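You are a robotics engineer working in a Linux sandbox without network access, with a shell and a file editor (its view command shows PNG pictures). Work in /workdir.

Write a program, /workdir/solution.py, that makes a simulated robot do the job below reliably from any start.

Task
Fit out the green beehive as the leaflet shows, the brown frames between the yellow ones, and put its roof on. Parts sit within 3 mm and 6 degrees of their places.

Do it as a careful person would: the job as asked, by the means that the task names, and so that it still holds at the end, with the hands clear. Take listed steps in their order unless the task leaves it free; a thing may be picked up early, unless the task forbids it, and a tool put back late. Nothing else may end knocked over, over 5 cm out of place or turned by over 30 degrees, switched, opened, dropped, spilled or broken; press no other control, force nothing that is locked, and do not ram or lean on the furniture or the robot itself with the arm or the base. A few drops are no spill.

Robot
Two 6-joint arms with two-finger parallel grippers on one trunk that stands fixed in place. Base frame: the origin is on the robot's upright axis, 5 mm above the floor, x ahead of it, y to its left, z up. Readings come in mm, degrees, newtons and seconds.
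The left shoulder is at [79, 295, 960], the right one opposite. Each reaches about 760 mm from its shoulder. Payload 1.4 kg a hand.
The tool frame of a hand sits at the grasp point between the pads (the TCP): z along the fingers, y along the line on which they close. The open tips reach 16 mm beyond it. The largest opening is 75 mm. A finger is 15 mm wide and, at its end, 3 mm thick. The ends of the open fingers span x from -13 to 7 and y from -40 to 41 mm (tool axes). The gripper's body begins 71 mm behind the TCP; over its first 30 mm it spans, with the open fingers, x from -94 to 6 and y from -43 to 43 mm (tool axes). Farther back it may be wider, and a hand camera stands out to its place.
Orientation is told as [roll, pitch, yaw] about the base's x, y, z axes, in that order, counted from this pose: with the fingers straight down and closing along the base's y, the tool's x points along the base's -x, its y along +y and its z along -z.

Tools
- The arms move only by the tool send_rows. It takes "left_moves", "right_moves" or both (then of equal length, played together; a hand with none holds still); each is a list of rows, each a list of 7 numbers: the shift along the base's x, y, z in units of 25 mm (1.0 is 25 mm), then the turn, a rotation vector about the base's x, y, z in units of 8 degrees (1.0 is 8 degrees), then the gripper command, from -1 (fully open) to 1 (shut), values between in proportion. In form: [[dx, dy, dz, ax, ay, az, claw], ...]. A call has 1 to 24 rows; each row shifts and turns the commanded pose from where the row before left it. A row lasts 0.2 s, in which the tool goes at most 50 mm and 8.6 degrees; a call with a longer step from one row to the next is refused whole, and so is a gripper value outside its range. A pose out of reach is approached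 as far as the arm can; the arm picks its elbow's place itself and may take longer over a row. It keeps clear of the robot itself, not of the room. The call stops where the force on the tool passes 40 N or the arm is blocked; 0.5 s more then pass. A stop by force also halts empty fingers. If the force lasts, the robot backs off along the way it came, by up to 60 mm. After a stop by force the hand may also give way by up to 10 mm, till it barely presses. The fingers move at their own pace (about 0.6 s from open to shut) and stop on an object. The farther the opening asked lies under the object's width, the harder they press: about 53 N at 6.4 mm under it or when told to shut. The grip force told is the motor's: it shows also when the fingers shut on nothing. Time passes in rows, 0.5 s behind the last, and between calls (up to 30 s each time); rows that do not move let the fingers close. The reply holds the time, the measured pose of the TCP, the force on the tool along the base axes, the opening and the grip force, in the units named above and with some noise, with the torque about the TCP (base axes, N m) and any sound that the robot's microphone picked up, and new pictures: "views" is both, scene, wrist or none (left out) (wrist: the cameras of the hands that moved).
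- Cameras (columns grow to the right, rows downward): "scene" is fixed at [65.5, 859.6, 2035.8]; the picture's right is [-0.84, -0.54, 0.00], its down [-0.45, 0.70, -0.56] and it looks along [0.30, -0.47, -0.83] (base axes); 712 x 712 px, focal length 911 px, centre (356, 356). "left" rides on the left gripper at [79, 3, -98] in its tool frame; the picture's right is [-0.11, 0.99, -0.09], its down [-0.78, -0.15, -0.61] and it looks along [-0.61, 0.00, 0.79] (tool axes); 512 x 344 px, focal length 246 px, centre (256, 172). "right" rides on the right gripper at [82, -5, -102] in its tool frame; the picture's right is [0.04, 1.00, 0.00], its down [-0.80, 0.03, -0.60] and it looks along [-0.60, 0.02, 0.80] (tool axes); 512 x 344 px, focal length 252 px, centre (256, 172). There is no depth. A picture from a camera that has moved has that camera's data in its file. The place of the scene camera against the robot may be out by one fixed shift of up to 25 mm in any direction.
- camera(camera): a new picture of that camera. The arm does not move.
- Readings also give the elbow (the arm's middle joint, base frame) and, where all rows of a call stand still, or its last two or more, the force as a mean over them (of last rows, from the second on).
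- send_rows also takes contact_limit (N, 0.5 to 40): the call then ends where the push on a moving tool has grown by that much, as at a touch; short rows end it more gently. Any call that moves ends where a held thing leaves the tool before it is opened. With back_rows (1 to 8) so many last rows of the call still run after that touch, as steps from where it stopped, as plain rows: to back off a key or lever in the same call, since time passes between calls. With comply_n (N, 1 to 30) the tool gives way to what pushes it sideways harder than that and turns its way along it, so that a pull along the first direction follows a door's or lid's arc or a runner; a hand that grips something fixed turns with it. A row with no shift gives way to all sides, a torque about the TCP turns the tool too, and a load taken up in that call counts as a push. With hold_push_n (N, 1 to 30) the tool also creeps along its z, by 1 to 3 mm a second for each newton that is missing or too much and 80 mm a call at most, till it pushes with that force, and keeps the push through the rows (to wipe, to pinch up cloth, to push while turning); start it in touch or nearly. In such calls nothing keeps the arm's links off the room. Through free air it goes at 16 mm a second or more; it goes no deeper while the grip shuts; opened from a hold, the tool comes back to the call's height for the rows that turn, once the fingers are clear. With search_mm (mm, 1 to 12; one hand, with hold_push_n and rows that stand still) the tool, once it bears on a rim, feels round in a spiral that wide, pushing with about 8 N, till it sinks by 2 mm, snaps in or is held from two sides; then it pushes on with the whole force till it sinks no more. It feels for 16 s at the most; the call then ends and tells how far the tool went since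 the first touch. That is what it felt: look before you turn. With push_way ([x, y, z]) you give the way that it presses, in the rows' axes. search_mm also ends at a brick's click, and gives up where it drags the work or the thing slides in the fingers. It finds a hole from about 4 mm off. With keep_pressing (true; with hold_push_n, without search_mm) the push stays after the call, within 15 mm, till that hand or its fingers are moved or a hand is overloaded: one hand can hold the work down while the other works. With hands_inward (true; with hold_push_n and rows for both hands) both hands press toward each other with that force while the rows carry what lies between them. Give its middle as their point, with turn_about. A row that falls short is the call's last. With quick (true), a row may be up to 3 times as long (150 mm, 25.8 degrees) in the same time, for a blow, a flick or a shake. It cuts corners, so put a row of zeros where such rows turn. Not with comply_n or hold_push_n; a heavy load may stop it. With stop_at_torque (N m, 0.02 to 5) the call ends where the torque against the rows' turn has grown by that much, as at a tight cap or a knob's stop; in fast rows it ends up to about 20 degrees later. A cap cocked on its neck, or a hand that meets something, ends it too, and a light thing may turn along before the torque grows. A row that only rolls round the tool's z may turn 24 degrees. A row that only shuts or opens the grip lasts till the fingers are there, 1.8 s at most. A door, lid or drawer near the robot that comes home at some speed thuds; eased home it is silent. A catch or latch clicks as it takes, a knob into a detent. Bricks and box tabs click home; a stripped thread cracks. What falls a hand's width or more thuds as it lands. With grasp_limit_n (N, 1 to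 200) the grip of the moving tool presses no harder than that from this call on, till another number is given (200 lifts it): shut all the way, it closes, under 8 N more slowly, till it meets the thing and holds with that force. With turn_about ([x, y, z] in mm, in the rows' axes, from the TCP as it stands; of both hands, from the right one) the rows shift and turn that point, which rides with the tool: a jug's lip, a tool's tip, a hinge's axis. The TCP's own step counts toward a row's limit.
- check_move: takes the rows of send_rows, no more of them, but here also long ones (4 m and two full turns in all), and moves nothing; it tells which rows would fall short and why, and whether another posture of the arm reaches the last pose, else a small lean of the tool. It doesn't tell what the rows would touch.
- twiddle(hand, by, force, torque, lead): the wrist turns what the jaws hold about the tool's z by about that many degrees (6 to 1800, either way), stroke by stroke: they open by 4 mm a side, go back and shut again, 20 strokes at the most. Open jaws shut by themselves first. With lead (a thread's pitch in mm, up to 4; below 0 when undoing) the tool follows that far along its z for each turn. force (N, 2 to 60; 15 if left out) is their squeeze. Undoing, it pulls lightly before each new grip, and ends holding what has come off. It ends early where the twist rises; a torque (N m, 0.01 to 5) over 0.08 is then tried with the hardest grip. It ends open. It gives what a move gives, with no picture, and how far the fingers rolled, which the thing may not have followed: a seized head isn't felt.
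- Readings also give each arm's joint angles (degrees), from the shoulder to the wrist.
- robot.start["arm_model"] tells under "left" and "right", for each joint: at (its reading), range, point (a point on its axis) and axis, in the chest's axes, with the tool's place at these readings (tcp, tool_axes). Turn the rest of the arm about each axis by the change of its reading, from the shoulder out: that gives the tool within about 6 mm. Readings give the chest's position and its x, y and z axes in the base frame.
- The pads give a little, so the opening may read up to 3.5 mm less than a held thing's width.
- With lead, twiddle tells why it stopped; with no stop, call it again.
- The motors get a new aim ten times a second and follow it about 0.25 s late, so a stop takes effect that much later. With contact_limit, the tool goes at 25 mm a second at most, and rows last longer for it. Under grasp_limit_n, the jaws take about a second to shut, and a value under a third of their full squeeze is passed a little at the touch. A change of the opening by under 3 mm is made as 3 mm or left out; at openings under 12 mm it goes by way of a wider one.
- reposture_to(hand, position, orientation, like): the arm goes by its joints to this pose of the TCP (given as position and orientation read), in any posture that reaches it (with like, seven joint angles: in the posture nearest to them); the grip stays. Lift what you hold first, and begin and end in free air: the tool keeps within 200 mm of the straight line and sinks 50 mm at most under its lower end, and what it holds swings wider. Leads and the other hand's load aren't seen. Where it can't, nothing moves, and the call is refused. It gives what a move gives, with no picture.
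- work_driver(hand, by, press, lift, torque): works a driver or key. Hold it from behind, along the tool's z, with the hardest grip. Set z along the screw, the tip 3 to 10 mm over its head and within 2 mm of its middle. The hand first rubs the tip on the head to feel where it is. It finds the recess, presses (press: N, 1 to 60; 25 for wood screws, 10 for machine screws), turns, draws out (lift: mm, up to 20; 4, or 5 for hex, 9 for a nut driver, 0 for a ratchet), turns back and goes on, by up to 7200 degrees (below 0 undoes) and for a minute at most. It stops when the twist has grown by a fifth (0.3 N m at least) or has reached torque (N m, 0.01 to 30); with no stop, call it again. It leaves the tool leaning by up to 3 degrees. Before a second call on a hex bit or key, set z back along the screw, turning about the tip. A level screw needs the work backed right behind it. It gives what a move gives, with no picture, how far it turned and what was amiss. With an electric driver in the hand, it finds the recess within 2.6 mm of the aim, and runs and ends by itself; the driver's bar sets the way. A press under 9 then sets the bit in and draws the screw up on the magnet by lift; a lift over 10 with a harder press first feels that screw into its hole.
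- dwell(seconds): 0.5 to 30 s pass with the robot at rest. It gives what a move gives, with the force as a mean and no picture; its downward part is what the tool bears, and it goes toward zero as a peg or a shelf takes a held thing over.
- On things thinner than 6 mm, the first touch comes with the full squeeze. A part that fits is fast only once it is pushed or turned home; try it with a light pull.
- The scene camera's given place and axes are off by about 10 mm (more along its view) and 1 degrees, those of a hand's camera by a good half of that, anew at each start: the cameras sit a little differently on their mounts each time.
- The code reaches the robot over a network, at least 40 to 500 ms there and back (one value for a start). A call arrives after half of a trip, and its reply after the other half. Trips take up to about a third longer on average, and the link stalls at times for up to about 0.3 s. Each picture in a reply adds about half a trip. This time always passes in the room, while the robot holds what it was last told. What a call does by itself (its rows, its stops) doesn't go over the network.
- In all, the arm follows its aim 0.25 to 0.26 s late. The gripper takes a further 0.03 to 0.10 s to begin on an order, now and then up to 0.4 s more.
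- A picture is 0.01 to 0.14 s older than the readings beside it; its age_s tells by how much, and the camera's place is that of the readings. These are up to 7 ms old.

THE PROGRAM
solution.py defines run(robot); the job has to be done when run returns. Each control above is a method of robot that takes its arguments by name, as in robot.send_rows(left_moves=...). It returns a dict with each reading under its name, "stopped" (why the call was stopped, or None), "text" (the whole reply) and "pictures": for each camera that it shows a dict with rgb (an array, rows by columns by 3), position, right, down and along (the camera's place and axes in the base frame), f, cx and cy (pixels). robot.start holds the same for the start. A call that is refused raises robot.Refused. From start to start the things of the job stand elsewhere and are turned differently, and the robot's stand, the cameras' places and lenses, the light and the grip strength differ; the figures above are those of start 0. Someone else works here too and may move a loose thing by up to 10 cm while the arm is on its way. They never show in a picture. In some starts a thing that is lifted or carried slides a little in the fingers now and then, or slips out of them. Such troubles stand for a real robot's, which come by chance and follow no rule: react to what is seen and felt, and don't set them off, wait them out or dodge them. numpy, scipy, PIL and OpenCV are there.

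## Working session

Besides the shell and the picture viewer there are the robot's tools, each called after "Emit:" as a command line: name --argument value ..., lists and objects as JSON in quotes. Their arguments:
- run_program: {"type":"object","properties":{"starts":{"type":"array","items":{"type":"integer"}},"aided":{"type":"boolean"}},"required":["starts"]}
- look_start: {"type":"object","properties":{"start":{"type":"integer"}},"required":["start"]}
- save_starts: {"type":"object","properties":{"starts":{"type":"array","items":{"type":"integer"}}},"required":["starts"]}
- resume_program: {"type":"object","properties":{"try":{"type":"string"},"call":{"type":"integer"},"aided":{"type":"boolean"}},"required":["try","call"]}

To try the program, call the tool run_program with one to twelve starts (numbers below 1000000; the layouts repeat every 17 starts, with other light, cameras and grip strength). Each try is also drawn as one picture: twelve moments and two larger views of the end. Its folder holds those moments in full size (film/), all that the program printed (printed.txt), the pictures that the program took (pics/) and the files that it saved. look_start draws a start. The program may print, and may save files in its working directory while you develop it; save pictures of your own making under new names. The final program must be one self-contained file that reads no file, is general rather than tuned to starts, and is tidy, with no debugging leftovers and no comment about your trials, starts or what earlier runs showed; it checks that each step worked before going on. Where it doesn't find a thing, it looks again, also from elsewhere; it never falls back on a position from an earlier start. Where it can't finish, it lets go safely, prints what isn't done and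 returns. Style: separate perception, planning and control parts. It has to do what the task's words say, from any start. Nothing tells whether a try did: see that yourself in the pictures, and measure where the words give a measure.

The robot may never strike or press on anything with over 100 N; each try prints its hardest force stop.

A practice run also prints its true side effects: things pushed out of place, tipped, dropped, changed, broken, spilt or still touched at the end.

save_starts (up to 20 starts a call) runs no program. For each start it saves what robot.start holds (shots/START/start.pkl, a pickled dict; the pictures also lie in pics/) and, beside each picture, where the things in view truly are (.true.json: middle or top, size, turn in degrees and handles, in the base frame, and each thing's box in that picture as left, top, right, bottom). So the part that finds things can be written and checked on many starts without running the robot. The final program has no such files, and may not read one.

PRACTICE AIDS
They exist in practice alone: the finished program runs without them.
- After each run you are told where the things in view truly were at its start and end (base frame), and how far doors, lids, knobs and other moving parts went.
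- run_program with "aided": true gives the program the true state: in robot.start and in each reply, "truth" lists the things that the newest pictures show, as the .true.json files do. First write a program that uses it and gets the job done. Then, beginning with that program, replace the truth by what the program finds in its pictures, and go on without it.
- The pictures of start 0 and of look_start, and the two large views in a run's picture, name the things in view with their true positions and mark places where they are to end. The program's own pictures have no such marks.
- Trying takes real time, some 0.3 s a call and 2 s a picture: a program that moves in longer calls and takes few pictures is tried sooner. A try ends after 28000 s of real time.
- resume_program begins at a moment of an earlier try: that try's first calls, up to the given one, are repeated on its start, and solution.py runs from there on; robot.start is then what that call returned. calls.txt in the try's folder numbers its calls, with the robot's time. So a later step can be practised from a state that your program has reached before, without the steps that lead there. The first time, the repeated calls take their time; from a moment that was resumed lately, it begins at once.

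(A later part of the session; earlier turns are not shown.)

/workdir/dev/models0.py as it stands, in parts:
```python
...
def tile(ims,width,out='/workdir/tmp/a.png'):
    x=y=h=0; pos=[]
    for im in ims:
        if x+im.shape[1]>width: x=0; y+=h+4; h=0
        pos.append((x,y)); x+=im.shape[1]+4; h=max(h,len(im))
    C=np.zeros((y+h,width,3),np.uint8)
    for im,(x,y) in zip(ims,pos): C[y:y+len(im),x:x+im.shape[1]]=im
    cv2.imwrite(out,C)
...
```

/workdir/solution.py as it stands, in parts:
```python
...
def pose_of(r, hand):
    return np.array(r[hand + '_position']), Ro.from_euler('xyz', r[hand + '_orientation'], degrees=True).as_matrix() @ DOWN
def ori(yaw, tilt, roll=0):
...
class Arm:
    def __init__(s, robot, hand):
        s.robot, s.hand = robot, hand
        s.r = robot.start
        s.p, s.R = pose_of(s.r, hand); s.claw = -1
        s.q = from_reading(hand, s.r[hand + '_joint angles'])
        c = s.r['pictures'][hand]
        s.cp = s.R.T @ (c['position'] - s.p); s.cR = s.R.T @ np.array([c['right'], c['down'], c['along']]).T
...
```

View /workdir/tmp/a.png

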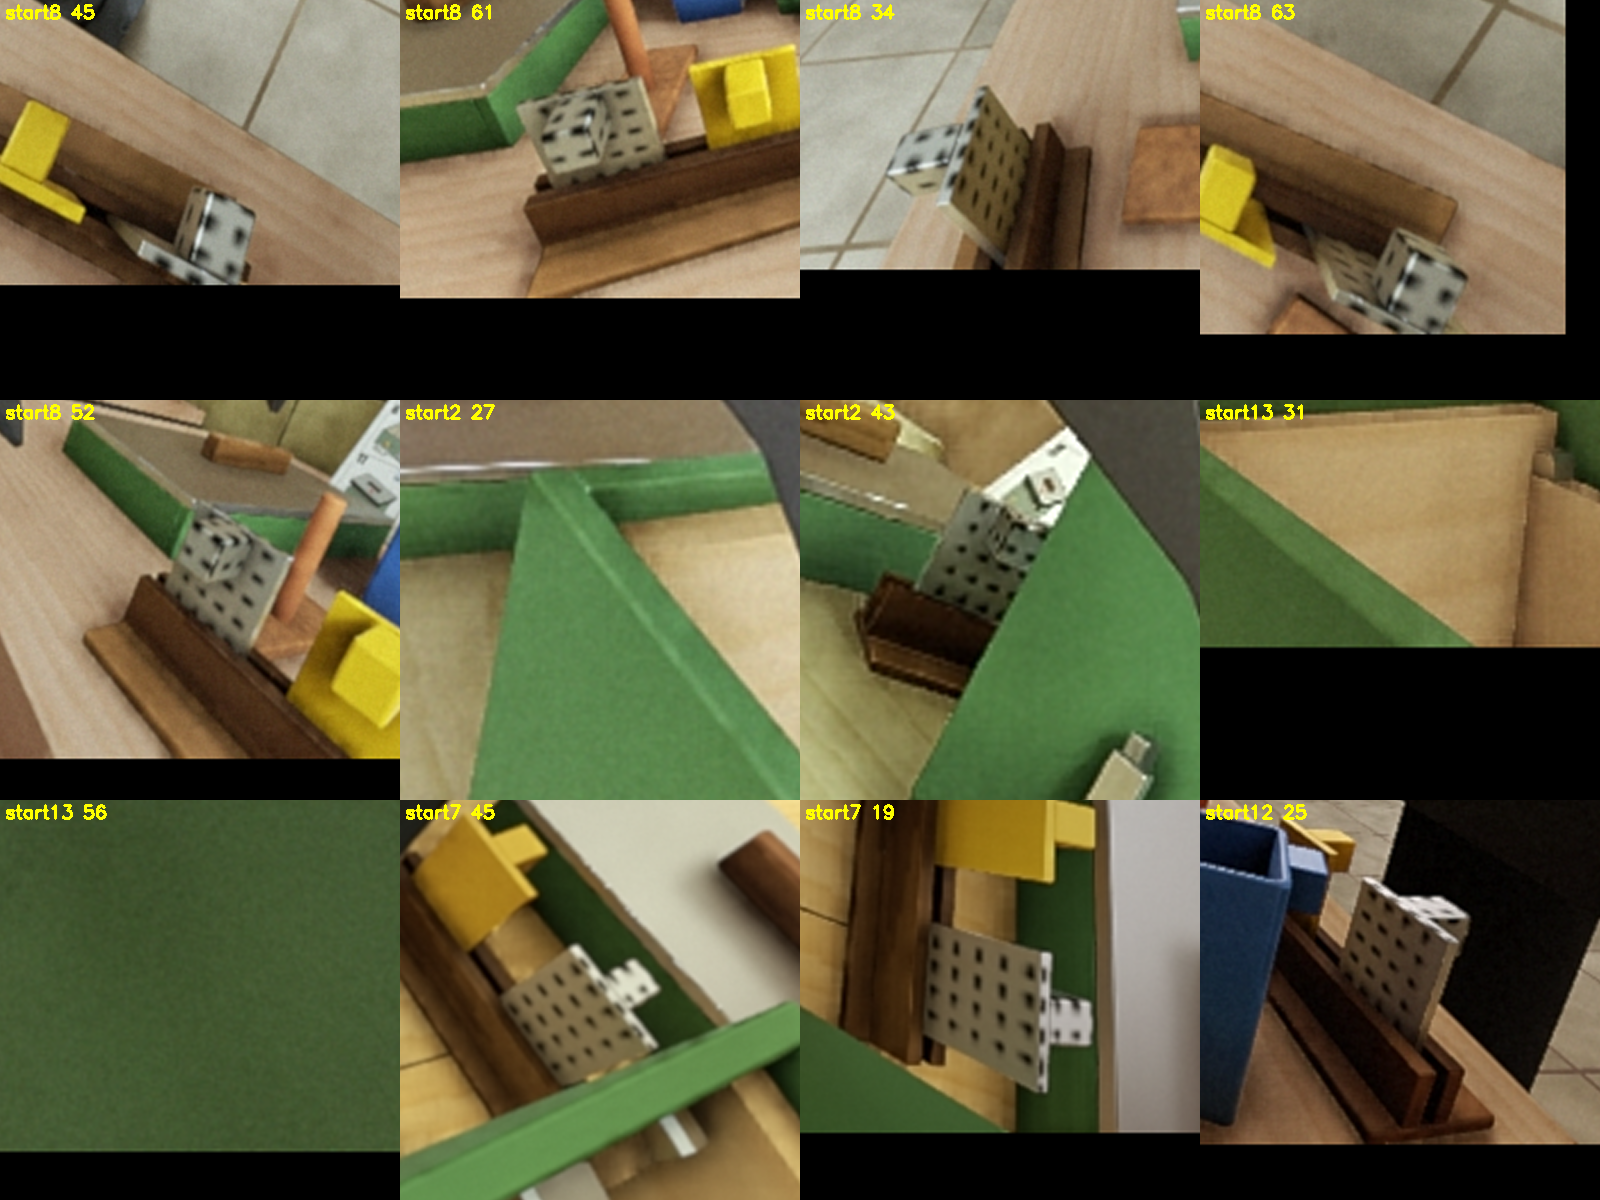

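```bash
mkdir -p /workdir/src; cd /workdir
cat > src/a_geometry.py <<'E'
"""Fit out the model beehive as its leaflet shows, and put the roof on.

The file has five parts:
  models      the geometry of the robot and of the kit,
  perception  one Kalman filter over the arms' errors and all poses, fed by edges in the pictures,
  planning    grasps, hand-overs, viewpoints and paths that touch nothing,
  control     arm motion that allows for the friction in the joints,
  the job     the leaflet's steps, each checked before the next.

Lengths are in mm and angles in radians unless a name says otherwise. Poses are 4 x 4 matrices and
twists are (shift, rotation vector). The world frame has the base's axes, with z = 0 on the table top.
"""
import itertools
from contextlib import contextmanager
from dataclasses import dataclass, replace
from types import SimpleNamespace

import cv2
import numpy as np
from scipy.linalg import block_diag
from scipy.spatial.transform import Rotation

# ======================================================================================================
# Models: poses
# ======================================================================================================

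DEG = np.pi / 180
X, Y, Z = np.eye(3)
BOTH_WAYS = (-1, 1)


def placed(position=(0, 0, 0), rotation=np.eye(3)):
    position, rotation = np.asarray(position, float), np.asarray(rotation, float)
    pose = np.zeros(np.broadcast_shapes(position.shape[:-1], rotation.shape[:-2]) + (4, 4))
    pose[..., :3, :3], pose[..., :3, 3], pose[..., 3, 3] = rotation, position, 1
    return pose


def turned(axis, angle):
    """A turn about the x, y or z axis (0, 1 or 2)."""
    i, j = (axis + 1) % 3, (axis + 2) % 3
    pose = np.zeros(np.shape(angle) + (4, 4))
    pose[..., axis, axis] = pose[..., 3, 3] = 1
    pose[..., i, i] = pose[..., j, j] = np.cos(angle)
    pose[..., j, i] = np.sin(angle)
    pose[..., i, j] = -pose[..., j, i]
    return pose


def moved(twist):
    twist = np.array(twist, float)
    return placed(twist[..., :3], Rotation.from_rotvec(twist[..., 3:]).as_matrix())


def twist_of(pose):
    return np.concatenate([pose[..., :3, 3], Rotation.from_matrix(pose[..., :3, :3]).as_rotvec()], -1)


def inverse(pose):
    back = pose[..., :3, :3].swapaxes(-1, -2)
    return placed(-(back @ pose[..., :3, 3:])[..., 0], back)


def carry(pose, points):
    return points @ pose[..., :3, :3].swapaxes(-1, -2) + pose[..., None, :3, 3]


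def adjoint(pose):
    """Maps a twist in the frame `pose` to the same motion told in the outer frame."""
    (x, y, z), rotation = pose[:3, 3], pose[:3, :3]
    out = np.zeros((6, 6))
    out[:3, :3] = out[3:, 3:] = rotation
    out[:3, 3:] = np.array([[0, -z, y], [z, 0, -x], [-y, x, 0]]) @ rotation
    return out


def length(vectors):
    return np.linalg.norm(vectors, axis=-1)


def unit(vectors):
    return vectors / (length(vectors)[..., None] + 1e-12)


def grid(*axes):
    return np.array(list(itertools.product(*axes)), float)


def between(first, last, count):
    """Poses on the straight way from `first` to `last`, both included."""
    return first @ moved(np.outer(np.linspace(0, 1, count), twist_of(inverse(first) @ last)))


# ======================================================================================================
# Models: the robot
# ======================================================================================================

SIDES = {'left': 1, 'right': -1}
SHOULDERS = {hand: np.array([60.0, 300 * side, 960]) for hand, side in SIDES.items()}
# For each joint: the offset from the joint before, the axis, and the sense of the turn.
LINKS = [((0, 0, 0), 2, 1), ((20, 0, 0), 1, 1), ((0, 0, 264), 1, 1),
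         ((-60, 0, 245), 1, 1), ((0, 0, 74), 0, -1), ((0, 0, 0), 2, -1)]
FLANGE_TO_TOOL = placed((44, 0, 166.3))
JOINT_LOW = np.array([-145, -86, 22, -88, -88, -118]) * DEG
JOINT_HIGH = np.array([145, 116, 173, 88, 88, 118]) * DEG
# The link that bears a mass, the mass's place on it, and its kilograms.
MASSES = [(1, (0, 0, 132), 1.47), (2, (-54, 0, 122), 0.98), (3, (-55, 0, 62), 0.47),
          (4, (0, 0, 0), 0.40), (5, (0, 0, 75), 0.55)]
FULL_GAP = 75.0
PAD_MIDDLE = np.array([-1.5, 0, 9])
# Sections through a finger in the tool frame: z, x of its back and its front, and its thickness.
FINGER = np.array([[16.3, -5.7, 5.1, 2.3], [9, -12.8, 7.1, 2.3], [0, -20, 6.7, 4.2], [-10, -27.4, 6.7, 5.9],
                   [-20, -35.5, 7.1, 9.1], [-30, -43, 7.2, 13.4], [-40, -53, 7.2, 17.6],
                   [-50, -85, 7.2, 21.6]])


def link_frames(joints):
    """The frames of the six links and of the tool, from the foot of the arm."""
    frame, frames = np.eye(4), []
    for index, (offset, axis, sense) in enumerate(LINKS):
        step = turned(axis, sense * joints[..., index])
        step[..., :3, 3] = offset
        frame = frame @ step
        frames.append(frame)
    return np.stack(frames + [frame @ FLANGE_TO_TOOL], -3)


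def joint_twists(frames):
    """One row for each joint: the twist that a turn of it gives, in the frame that `frames` are in."""
    axes = np.stack([sense * frames[..., i, :3, axis] for i, (_, axis, sense) in enumerate(LINKS)], -2)
    return np.concatenate([np.cross(frames[..., :6, :3, 3], axes), axes], -1)


def gravity_torques(frames):
    """The torque in N m that the arm's own weight puts on each joint."""
    twists = joint_twists(frames)
    torques = np.zeros(twists.shape[:-1])
    for link, place, mass in MASSES:
        point = carry(frames[..., link, :, :], np.array([place]))
        rise = twists[..., 2] + twists[..., 3] * point[..., 1] - twists[..., 4] * point[..., 0]
        torques[..., :link + 1] -= 9.81e-3 * mass * rise[..., :link + 1]
    return torques


def solve_joints(tool):
    """The joint angles for tool poses told from the foot of the arm; NaN where they are too far."""
    wrist = (tool @ inverse(FLANGE_TO_TOOL))[..., :3, 3]
    swing = np.arctan2(wrist[..., 1], wrist[..., 0])
    in_plane = turned(2, -swing) @ tool
    pitch = np.arctan2(in_plane[..., 0, 2], in_plane[..., 2, 2]) % (2 * np.pi)
    out = length(wrist[..., :2]) - 20 - 74 * np.sin(pitch)
    up = wrist[..., 2] - 74 * np.cos(pitch)
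    upper, fore = 264, np.hypot(60, 245)
    cosine = (out ** 2 + up ** 2 - upper ** 2 - fore ** 2) / (2 * upper * fore)
    bend = np.arccos(np.where(np.abs(cosine) > 1, np.nan, cosine))
    shoulder = np.arctan2(out, up) - np.arctan2(fore * np.sin(bend), upper + fore * cosine)
    elbow = bend + np.arctan2(60, 245)
    rest = turned(1, -pitch) @ in_plane
    return np.stack([swing, shoulder, elbow, pitch - shoulder - elbow,
                     np.arctan2(rest[..., 1, 2], rest[..., 2, 2]),
                     np.arctan2(rest[..., 0, 1], rest[..., 0, 0])], -1)


def joint_room(joints):
    """How far the joint nearest to a limit is from it; negative where there is no such posture."""
    return np.nan_to_num(np.minimum(joints - JOINT_LOW, JOINT_HIGH - joints).min(-1), nan=-1.0)


def ball_row(first, last, radius, count):
    return np.c_[np.linspace(first, last, count), np.full(count, radius)]


def gripper_balls(gap, camera):
    """Balls (x, y, z, radius) in the tool frame that fill the gripper and its camera."""
    balls = []
    for z in (14.8, 10, 5, 0, -6, -13, -21, -30, -40, -54):
        back, front, thickness = (np.interp(-z, -FINGER[:, 0], FINGER[:, i]) for i in (1, 2, 3))
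        radius = thickness / 2 + 0.3
        for side in BOTH_WAYS:
            y = side * (gap / 2 + radius)
            balls.append(ball_row((back + 0.7 * radius, y, z), (front - 0.8 * radius, y, z), radius, 4))
    balls += [ball_row((-80, y, -72), (-6, y, -72), 18, 4) for y in (-31, 0, 31)]
    balls += [ball_row((-44, 0, -105), (-44, 0, -170), 33, 3), ball_row((0, 0, -115), camera, 9, 5),
              [[*(camera + (4, 0, -6)), 22]]]
    return np.vstack(balls)


def gripper_blocks(gap):
    """Corner sets in the tool frame whose convex hulls cover the fingers and their carriage."""
    blocks = [grid((-94, 10), np.multiply(BOTH_WAYS, max(48, gap / 2 + 30)), (-49, -90))]
    for side in BOTH_WAYS:
        sections = [grid((back, front), (side * gap / 2, side * (gap / 2 + thickness)), (z,))
                    for z, back, front, thickness in FINGER]
        blocks += [np.vstack(pair) for pair in zip(sections, sections[1:])]
    return blocks


LINK_BALLS = {1: ball_row((0, 0, 0), (0, 0, 264), 46, 7),
              2: ball_row((-60, 0, 40), (-60, 0, 245), 40, 6),
              3: np.array([[0, 0, 35, 36], [-45, 0, 45, 36], [-68, 0, 74, 40]])}
# The bench that bears the arms, in the base frame: lowest and highest corner.
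TRUNK = np.array([[-200.0, -460, 805], [160, 460, 895]])
E
cat > src/b_shapes.py <<'E'


# ======================================================================================================
# Models: the kit
# ======================================================================================================

# Looks of each material as (log brightness, log red/green, log green/blue): the mean on faces that are
# turned up, the mean on the others, and the spread.
MATERIALS = {
    'table': ((-0.50, 0.14, 0.32), (-0.50, 0.14, 0.32), (0.40, 0.06, 0.08)),
    'black': ((-2.00, 0.03, 0.12), (-2.00, 0.03, 0.12), (0.30, 0.10, 0.12)),
    'robot': ((-1.40, 0.02, 0.03), (-1.40, 0.02, 0.03), (0.45, 0.09, 0.12)),
    'green': ((-1.00, -0.22, 0.48), (-1.05, -0.23, 0.51), (0.50, 0.09, 0.12)),
    'liner': ((-0.70, 0.18, 0.40), (-0.70, 0.18, 0.40), (0.45, 0.09, 0.13)),
    'metal': ((-0.75, -0.02, 0.13), (-0.86, 0.10, 0.30), (0.38, 0.09, 0.12)),
    'lid': ((-0.62, 0.08, 0.15), (-0.78, 0.12, 0.28), (0.30, 0.07, 0.11)),
    'blue': ((-0.75, -0.38, -0.35), (-1.24, -0.34, -0.34), (0.55, 0.20, 0.18)),
    'cork': ((-0.85, 0.34, 0.48), (-1.50, 0.43, 0.55), (0.30, 0.07, 0.11)),
    'handle': ((-0.65, 0.31, 0.45), (-1.15, 0.40, 0.50), (0.28, 0.08, 0.11)),
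    'board': ((-0.83, 0.31, 0.24), (-1.65, 0.39, 0.30), (0.30, 0.09, 0.10)),
    'pale': ((-0.15, 0.07, 0.19), (-0.80, 0.20, 0.37), (0.33, 0.07, 0.10)),
    'wood': ((-1.21, 0.33, 0.43), (-1.42, 0.40, 0.47), (0.42, 0.08, 0.13)),
    'white': ((-0.08, 0.01, 0.03), (-0.65, 0.08, 0.15), (0.28, 0.06, 0.10)),
    'yellow': ((-0.45, 0.11, 0.97), (-1.00, 0.23, 1.04), (0.38, 0.10, 0.26)),
    'brown': ((-0.90, 0.47, 0.33), (-1.50, 0.54, 0.37), (0.35, 0.11, 0.12)),
    'any bar': ((-0.66, 0.29, 0.62), (-1.30, 0.39, 0.70), (0.40, 0.22, 0.36)),
    'comb': ((-0.70, 0.24, 0.48), (-1.20, 0.27, 0.44), (0.58, 0.12, 0.16)),
    'grating': ((-0.50, 0.06, 0.12), (-1.10, 0.15, 0.25), (0.50, 0.10, 0.17)),
    'vent': ((-0.45, 0.04, 0.08), (-1.00, 0.15, 0.26), (0.38, 0.07, 0.11)),
    'orange': ((-0.65, 0.44, 0.82), (-1.20, 0.70, 0.86), (0.28, 0.12, 0.25)),
    'red': ((-0.99, 1.02, 0.13), (-1.55, 1.13, 0.26), (0.32, 0.26, 0.14)),
}
MATERIAL_INDEX = {name: index for index, name in enumerate(MATERIALS)}
BOX, POST, HOLE = range(3)


def box(xs, ys, zs, material):
    low, high = np.sort([xs, ys, zs]).T
    return BOX, low, high, MATERIAL_INDEX[material]


def slab(width, depth, zs, material):
    return box((-width / 2, width / 2), (-depth / 2, depth / 2), zs, material)


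def post(diameter, zs, material, at=(0, 0), kind=POST):
    """An upright cylinder; as a HOLE it is bored through the first solid of its shape."""
    half = np.array(BOTH_WAYS) * diameter / 2
    return (kind,) + box(at[0] + half, at[1] + half, zs, material)[1:]


class Shape:
    """A union of boxes and upright cylinders, with sample points along their edges."""

    SPACING = 2.0

    def __init__(self, solids):
        self.kind, self.low, self.high, self.material = (np.array(column) for column in zip(*solids))
        self.bounds = np.array([self.low.min(0), self.high.max(0)])
        self.middle = self.bounds.mean(0)
        self.radius = length(self.bounds[1] - self.middle)
        lines = [line for solid in zip(self.kind, self.low, self.high) for line in self._lines(*solid)]
        self.edge_points, self.edge_ways = (np.vstack(column) for column in zip(*lines))
        hull = np.vstack([points[np.unique(np.r_[0:len(points):8, -1])] for points, _ in lines])
        self.skin = hull[np.unique(np.round(hull / 4), axis=0, return_index=True)[1]]

    def _straight(self, first, last):
        count = max(1, int(length(last - first) / self.SPACING))
        shares = (np.arange(count)[:, None] + 0.9) / (count + 0.8)
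        return first + shares * (last - first), np.tile(unit(last - first), (count, 1))

    def _lines(self, kind, low, high):
        if kind == BOX:
            corners = grid(*zip(low, high))
            return [self._straight(a, b) for a, b in itertools.combinations(corners, 2) if (a != b).sum() == 1]
        radius = (high[0] - low[0]) / 2
        angles = np.linspace(0, 2 * np.pi, int(2 * np.pi * radius / self.SPACING), endpoint=False)
        spokes = np.c_[np.cos(angles), np.sin(angles), 0 * angles]
        return [(np.r_[low[:2] + radius, z] + radius * spokes, np.cross(Z, spokes)) for z in (low[2], high[2])]

    def edges(self, eye):
        """Points and directions of the edges, with the outlines of the cylinders as seen from `eye`."""
        lines = [(self.edge_points, self.edge_ways)]
        for low, high in zip(self.low[self.kind == POST], self.high[self.kind == POST]):
            radius = (high[0] - low[0]) / 2
            away = eye[:2] - low[:2] - radius
            for side in BOTH_WAYS:
                angle = np.arctan2(away[1], away[0]) + side * np.arccos(radius / max(length(away), radius))
                foot = low[:2] + radius * (1 + np.array([np.cos(angle), np.sin(angle)]))
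                lines.append(self._straight(np.r_[foot, low[2]], np.r_[foot, high[2]]))
        return [np.vstack(column) for column in zip(*lines)]

    def cast(self, eye, rays):
        """For each ray: how far it goes, and the material and the outward normal where it ends."""
        rays = np.where(np.abs(rays) < 1e-9, 1e-9, rays)
        first, second = ((bound - eye).T[:, None] / rays.T[..., None]
                         for bound in (self.low + 0.02, self.high - 0.02))
        near, far = np.minimum(first, second), np.maximum(first, second)
        for i in np.flatnonzero(self.kind != BOX):
            away = eye[:2] - (self.low[i, :2] + self.high[i, :2]) / 2
            radius = (self.high[i, 0] - self.low[i, 0]) / 2 + (0.05 if self.kind[i] == HOLE else -0.05)
            a, b = (rays[:, :2] ** 2).sum(1), rays[:, :2] @ away
            square = b * b - a * (away @ away - radius ** 2)
            root = np.where(square > 0, np.sqrt(np.abs(square)), -1e3)
            near[:2, :, i], far[:2, :, i] = (-b - root) / a, (-b + root) / a
        entry = near.max(0)
        for i in np.flatnonzero(self.kind == HOLE):
            inside = (entry[:, 0] >= near[0, :, i]) & (entry[:, 0] <= far[0, :, i])
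            entry[inside, 0] = near[0, inside, 0] = far[0, inside, i]
            entry[:, i] = np.inf
        entry[(entry > far.min(0)) | (entry < 0)] = np.inf
        each, solid = np.arange(len(rays)), entry.argmin(1)
        normals = -np.sign(rays) * np.eye(3)[near[:, each, solid].argmax(0)]
        return entry[each, solid], self.material[solid], normals

    def distance(self, points):
        """The signed distance of points from the shape, its holes taken as filled."""
        solid = self.kind != HOLE
        half = (self.high - self.low)[solid] / 2
        offsets = np.abs(points[:, None] - self.low[solid] - half)
        posts = self.kind[solid] == POST
        offsets[:, posts, 0], offsets[:, posts, 1] = length(offsets[:, posts, :2]), 0
        return outside(offsets - half).min(1)


def outside(excess):
    """The signed distance from a box, given by how much a point exceeds its half sizes."""
    return length(np.maximum(excess, 0)) + np.minimum(excess.max(-1), 0)


# The hive's frame has its origin under the middle of the box, the feeder's end at +x, the front at -y.
FRONT, RIM, LEDGE = -70.0, 142.5, 119.0
ENTRANCE_X, VENT_X = -50.4, 55.4
FEED_HOLE, CELL_HOLE = (79.4, 30.1), (-56.2, 0)


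def hive_solids():
    solids = [slab(245.6, 140, (0, 13.5), 'green')]
    spacers = [(-105, -100), (-79.8, -66.1), (-45.8, -32.1), (-11.7, 2.2), (22.2, 33.1), (47.5, 69.2),
               (89.5, 105.5)]
    for side in BOTH_WAYS:
        def pair(a, b, middle=0.0):
            return middle + side * a, middle + side * b
        solids += [box((-122.8, 122.8), pair(63.3, 70), (0, RIM), 'green'),
                   box(pair(116.1, 122.8), (-70, 70), (0, RIM), 'green'),
                   box((-116.1, 116.1), pair(54.1, 63.3), (13.5, LEDGE), 'liner'),
                   box(pair(106.9, 116.1), (-63.3, 63.3), (13.5, 135), 'liner'),
                   box(pair(29.3, 42.3, ENTRANCE_X), (FRONT, FRONT - 32.3), (1.1, 7.2), 'metal'),
                   box(pair(36, 42.3, ENTRANCE_X), (FRONT, FRONT - 32.3), (7.2, 13.9), 'metal'),
                   box(pair(29.3, 42.3, ENTRANCE_X), (FRONT, FRONT - 28.1), (13.9, 17), 'metal')]
        solids += [box(xs, pair(54.1, 63.3), (LEDGE, 125.7), 'metal') for xs in spacers]
        for x in (ENTRANCE_X, VENT_X):
            solids += [box(pair(20.9, 25.2, x), (FRONT, FRONT - 5.5), (21, 59), 'metal'),
                       box(pair(16, 25.2, x), (FRONT - 5.5, FRONT - 8.3), (21, 55.3), 'metal')]
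    for x in (ENTRANCE_X, VENT_X):
        solids += [box((x - 25.2, x + 25.2), (FRONT, FRONT - 8.3), (18, 21), 'metal'),
                   box((x - 13, x + 13), (FRONT, FRONT - 0.2), (23, 41), 'black')]
    return solids


def rack_solids():
    solids = [slab(194, 128, (0, 4.4), 'wood')]
    for ys in ((-64, -55.4), (55.4, 64)):
        solids.append(box((-97, 97), ys, (92, 112), 'wood'))
        for side in BOTH_WAYS:
            solids.append(box((88 * side, 97 * side), ys, (4.4, 92), 'wood'))
            solids += [box((a * side, b * side), ys, (112, 116.7), 'wood') for a, b in ((8, 27.5), (48.5, 65.5),
                                                                                       (87, 97))]
    return solids


def feeder_solids():
    solids = [slab(46.4, 100.6, (0, 3), 'blue')]
    for side in BOTH_WAYS:
        solids += [box((21.2 * side, 23.2 * side), (-50.3, 50.3), (0, 83.7), 'blue'),
                   box((-23.2, 23.2), (48.3 * side, 50.3 * side), (0, 83.7), 'blue'),
                   box((-8.8, 8.8), (50.3 * side, 61.9 * side), (70, 83.7), 'blue')]
    return solids


def frame_solids(material):
    return [slab(18, 124, (92.2, 106), material), slab(17.9, 97.7, (0, 92.2), 'comb')]


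def slide_solids(material):
    return [slab(40, 4.1, (0, 60), material), box((-6.7, 6.7), (-21.8, -2.05), (44.4, 59.5), material)]


SHAPES = {name: Shape(solids) for name, solids in {
    'hive': hive_solids(),
    'rack': rack_solids(),
    'holder': [slab(120, 50, (0, 6), 'wood'), box((-58, 58), (-3.5, 1.5), (6, 28), 'wood'),
               box((-58, 58), (7.5, 12.5), (6, 28), 'wood')],
    'landing board': [slab(70.3, 52, (0, 5.1), 'white'), box((-14.6, 14.6), (-26, -16.4), (5.1, 21.3), 'white')],
    'entrance slide': slide_solids('yellow'),
    'vent slide': slide_solids('vent'),
    'feeder': feeder_solids(),
    'float': [slab(38.2, 91.6, (0, 6.6), 'cork'), post(11.8, (6.6, 75), 'handle')],
    'excluder': [slab(12.3, 124, (103.5, 117), 'white'), slab(3.6, 105.4, (0, 103.5), 'grating')],
    'any frame': frame_solids('any bar'),
    'brood frame': frame_solids('brown'),
    'honey frame': frame_solids('yellow'),
    'crown board': [slab(230, 124.4, (0, 7), 'board'), slab(43.5, 15.3, (7, 25), 'pale'),
                    post(31.6, (0, 7), 'board', FEED_HOLE, HOLE), post(22.6, (0, 7), 'board', CELL_HOLE, HOLE)],
    'feed bung': [post(39.3, (8, 23.8), 'red'), post(30, (0, 8), 'red')],
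    'cell plug': [post(30.5, (8, 23.6), 'orange'), post(21, (0, 8), 'orange')],
    'roof': [slab(262, 157, (34, 39.7), 'lid'), slab(262.5, 157.2, (0, 34), 'green'),
             slab(98.7, 16, (39.7, 60.8), 'handle')],
}.items()}
E
cat > src/c_belief.py <<'E'


# ======================================================================================================
# Perception: what is believed about the arms, the cameras and the things
# ======================================================================================================

USUAL_TABLE_HEIGHT = 740.0


class Belief:
    """The mean and covariance of all unknowns. Each owner of some of them holds a slot."""

    def __init__(self):
        self.mean, self.cov = np.zeros(0), np.zeros((0, 0))

    def add(self, spread, mean=0.0):
        first = len(self.mean)
        self.mean = np.r_[self.mean, np.broadcast_to(mean, len(spread))]
        self.cov = block_diag(self.cov, np.diag(np.square(spread)))
        return slice(first, len(self.mean))

    def fade(self, slot, kept, fresh):
        """Keeps the share `kept` of a slot's value and adds the covariance `fresh`."""
        self.mean[slot] *= kept
        self.cov[slot] *= kept
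        self.cov[:, slot] *= kept
        self.cov[slot, slot] += fresh

    def columns(self, slot, block):
        out = np.zeros((len(block), len(self.mean)))
        out[:, slot] = block
        return out


class Frame:
    """An uncertain pose, fixed to its parent or, with none, to the table."""

    def __init__(self, belief):
        self.belief, self.slot = belief, belief.add(np.zeros(6))
        self.parent, self.anchor = None, None

    @property
    def known(self):
        return self.anchor is not None

    @property
    def local_pose(self):
        return self.anchor @ moved(self.belief.mean[self.slot])

    @property
    def pose(self):
        return self.parent.pose @ self.local_pose if self.parent else self.local_pose

    def jacobian(self):
        """How the frame moves in the world, as a twist, with each unknown."""
        own = self.belief.columns(self.slot, adjoint(self.pose))
        return own + self.parent.jacobian() if self.parent else own

    def put(self, pose, spread, parent=None, about=None):
        self.parent, self.anchor = parent, inverse(parent.pose) @ pose if parent else pose
        self.belief.fade(self.slot, 0, 0)
        self.loosen(spread, about)

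    def loosen(self, spread, about=None):
        """Adds doubt, in mm and degrees, along the axes of `about`; else along the world's axes."""
        about = placed(self.pose[:3, 3]) if about is None else about
        root = adjoint(inverse(self.pose) @ about) * np.multiply(spread, [1, 1, 1, DEG, DEG, DEG])
        self.belief.fade(self.slot, 1, root @ root.T)


class Thing(Frame):
    def __init__(self, belief, name, scale_slot):
        super().__init__(belief)
        self.name, self.scale_slot = name, scale_slot
        self.misses = 0

    @property
    def shape(self):
        return SHAPES[self.name]

    @property
    def scale(self):
        return self.belief.mean[self.scale_slot][0]

    @property
    def middle_pose(self):
        return self.pose @ placed(self.shape.middle * self.scale)

    @property
    def middle(self):
        return self.middle_pose[:3, 3]


@dataclass
class Posture:
    joints: np.ndarray
    gap: float
    play: float = 0.0  # where in its free play the first joint lies, from -1 to 1


class ArmModel:
    """Where an arm truly is, given its readings. As a frame it stands for the tool."""

    WOBBLE = np.r_[[0.9] * 3, [0.2 * DEG] * 3]
    PLAY = 0.17 * DEG

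    def __init__(self, belief, hand, base):
        self.belief, self.hand = belief, hand
        self.foot = Frame(belief)
        self.foot.put(base.pose @ placed(SHOULDERS[hand]) @ turned(1, -DEG), (6, 3, 2.5, 0.2, 0.5, 0.1), base)
        self.zeros = belief.add(np.array([0.6, 0.6, 0.5, 2, 2, 2.5]) * DEG)
        self.give = belief.add(np.array([0, 0.03, 0.03, 0.25, 0.3, 0]) * DEG,
                               np.array([0, 0.045, 0.025, 0.45, 0.6, 0]) * DEG)
        self.play = belief.add([0.08 * DEG], self.PLAY)
        self.tool_error = belief.add([1.5] * 3 + [0.4 * DEG] * 3)
        self.wobble = belief.add(self.WOBBLE)
        self.posture = None
        self.camera_mount = None

    def take_posture(self, posture):
        """The error that the model leaves is alike in postures that are near each other."""
        if self.posture is not None:
            way = length(posture.joints - self.posture.joints)
            kept = np.exp(-way ** 2 - 0.06 * min(1, way / (0.5 * DEG)))
            self.belief.fade(self.wobble, kept, np.diag((1 - kept ** 2) * self.WOBBLE ** 2))
        self.posture = posture

    def _bend(self, joints):
        mean, torques = self.belief.mean, gravity_torques(link_frames(joints))
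        bend = mean[self.zeros] + mean[self.give] * torques
        bend[..., 0] += mean[self.play][0] * self.posture.play
        bend[..., 3:5] += 0.1 * DEG * np.tanh(torques[..., 3:5] / 0.03)
        return bend

    def _tool_offset(self):
        return moved(self.belief.mean[self.tool_error] + self.belief.mean[self.wobble])

    def frames(self, joints):
        frames = self.foot.pose @ link_frames(joints + self._bend(joints))
        frames[..., 6, :, :] = frames[..., 6, :, :] @ self._tool_offset()
        return frames

    def joints_for(self, tool):
        """The readings at which the tool truly has these poses."""
        true = solve_joints(inverse(self.foot.pose) @ tool @ inverse(self._tool_offset()))
        return true - self._bend(true - self._bend(true))

    @property
    def pose(self):
        return self.frames(self.posture.joints)[6]

    def jacobian(self):
        frames = self.frames(self.posture.joints)
        twists, out = joint_twists(frames).T, self.foot.jacobian()
        out[:, self.zeros] = twists
        out[:, self.give] = twists * gravity_torques(frames)
        out[:, self.play] = twists[:, :1] * self.posture.play
        out[:, self.tool_error] = out[:, self.wobble] = adjoint(frames[6])
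        return out

    def balls(self, joints, gap):
        """Middles and radii of balls that fill the arm; those of the links come first."""
        frames = self.frames(joints)
        groups = {**LINK_BALLS, 6: gripper_balls(gap, self.camera_mount[:3, 3])}
        middles = [carry(frames[..., link, :, :], balls[:, :3]) for link, balls in groups.items()]
        return np.concatenate(middles, -2), np.concatenate([balls[:, 3] for balls in groups.values()])


class World:
    """The robot and the things on the table."""

    def __init__(self):
        self.belief = belief = Belief()
        self.base = Frame(belief)
        self.base.put(placed(-USUAL_TABLE_HEIGHT * Z), (0, 0, 12, 0, 0, 0))
        self.arms = {hand: ArmModel(belief, hand, self.base) for hand in SIDES}
        self.scene_camera = Frame(belief)
        kit_scale, holder_scale = belief.add([0.05], 1), belief.add([0.05], 1)
        names = [name for name in SHAPES if 'frame' not in name] + ['any frame'] * 4
        self.things = [Thing(belief, name, holder_scale if name == 'holder' else kit_scale) for name in names]

    def __getitem__(self, name):
        return self.named(name)[0]

    def named(self, name):
        return [thing for thing in self.things if thing.name == name]

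    def known(self):
        return [thing for thing in self.things if thing.known]

    def family(self, parent):
        """A thing with all that rests in or on it."""
        return [parent] + [thing for child in self.known() if child.parent is parent
                           for thing in self.family(child)]

    def held_by(self, arm):
        return next((thing for thing in self.known() if thing.parent is arm), None)

    def other(self, arm):
        return next(other for other in self.arms.values() if other is not arm)

    def save(self):
        return self.belief.mean.copy(), self.belief.cov.copy(), [(t.parent, t.anchor) for t in self.things]

    def restore(self, saved):
        self.belief.mean, self.belief.cov = saved[0].copy(), saved[1].copy()
        for thing, (parent, anchor) in zip(self.things, saved[2]):
            thing.parent, thing.anchor = parent, anchor

    @contextmanager
    def at(self, postures):
        """Thinks of the arms as in these postures for a while."""
        now = {hand: arm.posture for hand, arm in self.arms.items()}
        for hand, arm in self.arms.items():
            arm.take_posture(postures[hand])
        try:
            yield
        finally:
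            for hand, arm in self.arms.items():
                arm.take_posture(now[hand])


def read_tool(reply, hand):
    """The tool pose as the motors tell it, from the foot of the arm."""
    rotation = Rotation.from_euler('xyz', reply[hand + '_orientation'], degrees=True).as_matrix()
    return placed(reply[hand + '_position'] - SHOULDERS[hand], rotation @ np.diag([-1, 1, -1]))


def read_joints(reply, hand):
    """The joint angles, made finer than their rounded readings with the help of the tool's."""
    side, angles = SIDES[hand], reply[hand + '_joint angles']
    joints = DEG * np.array([-side * angles[0], angles[1], angles[3], angles[4],
                             side * (angles[5] - 90), side * angles[6]])
    frames = link_frames(joints)
    weights = np.array([10, 10, 10, 1e3, 1e3, 1e3])
    slopes = joint_twists(inverse(frames[6]) @ frames) * weights
    miss = twist_of(inverse(frames[6]) @ read_tool(reply, hand)) * weights
    return joints + np.linalg.solve(slopes @ slopes.T + 2e6 * np.eye(6), slopes @ miss)


def read_camera(shot):
    """The pose that a picture's data give its camera in the base frame."""
    axes = np.transpose([shot['right'], shot['down'], shot['along']])
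    return placed(shot['position'], Rotation.from_matrix(axes).as_matrix())
E
```

```text
(no output)
```

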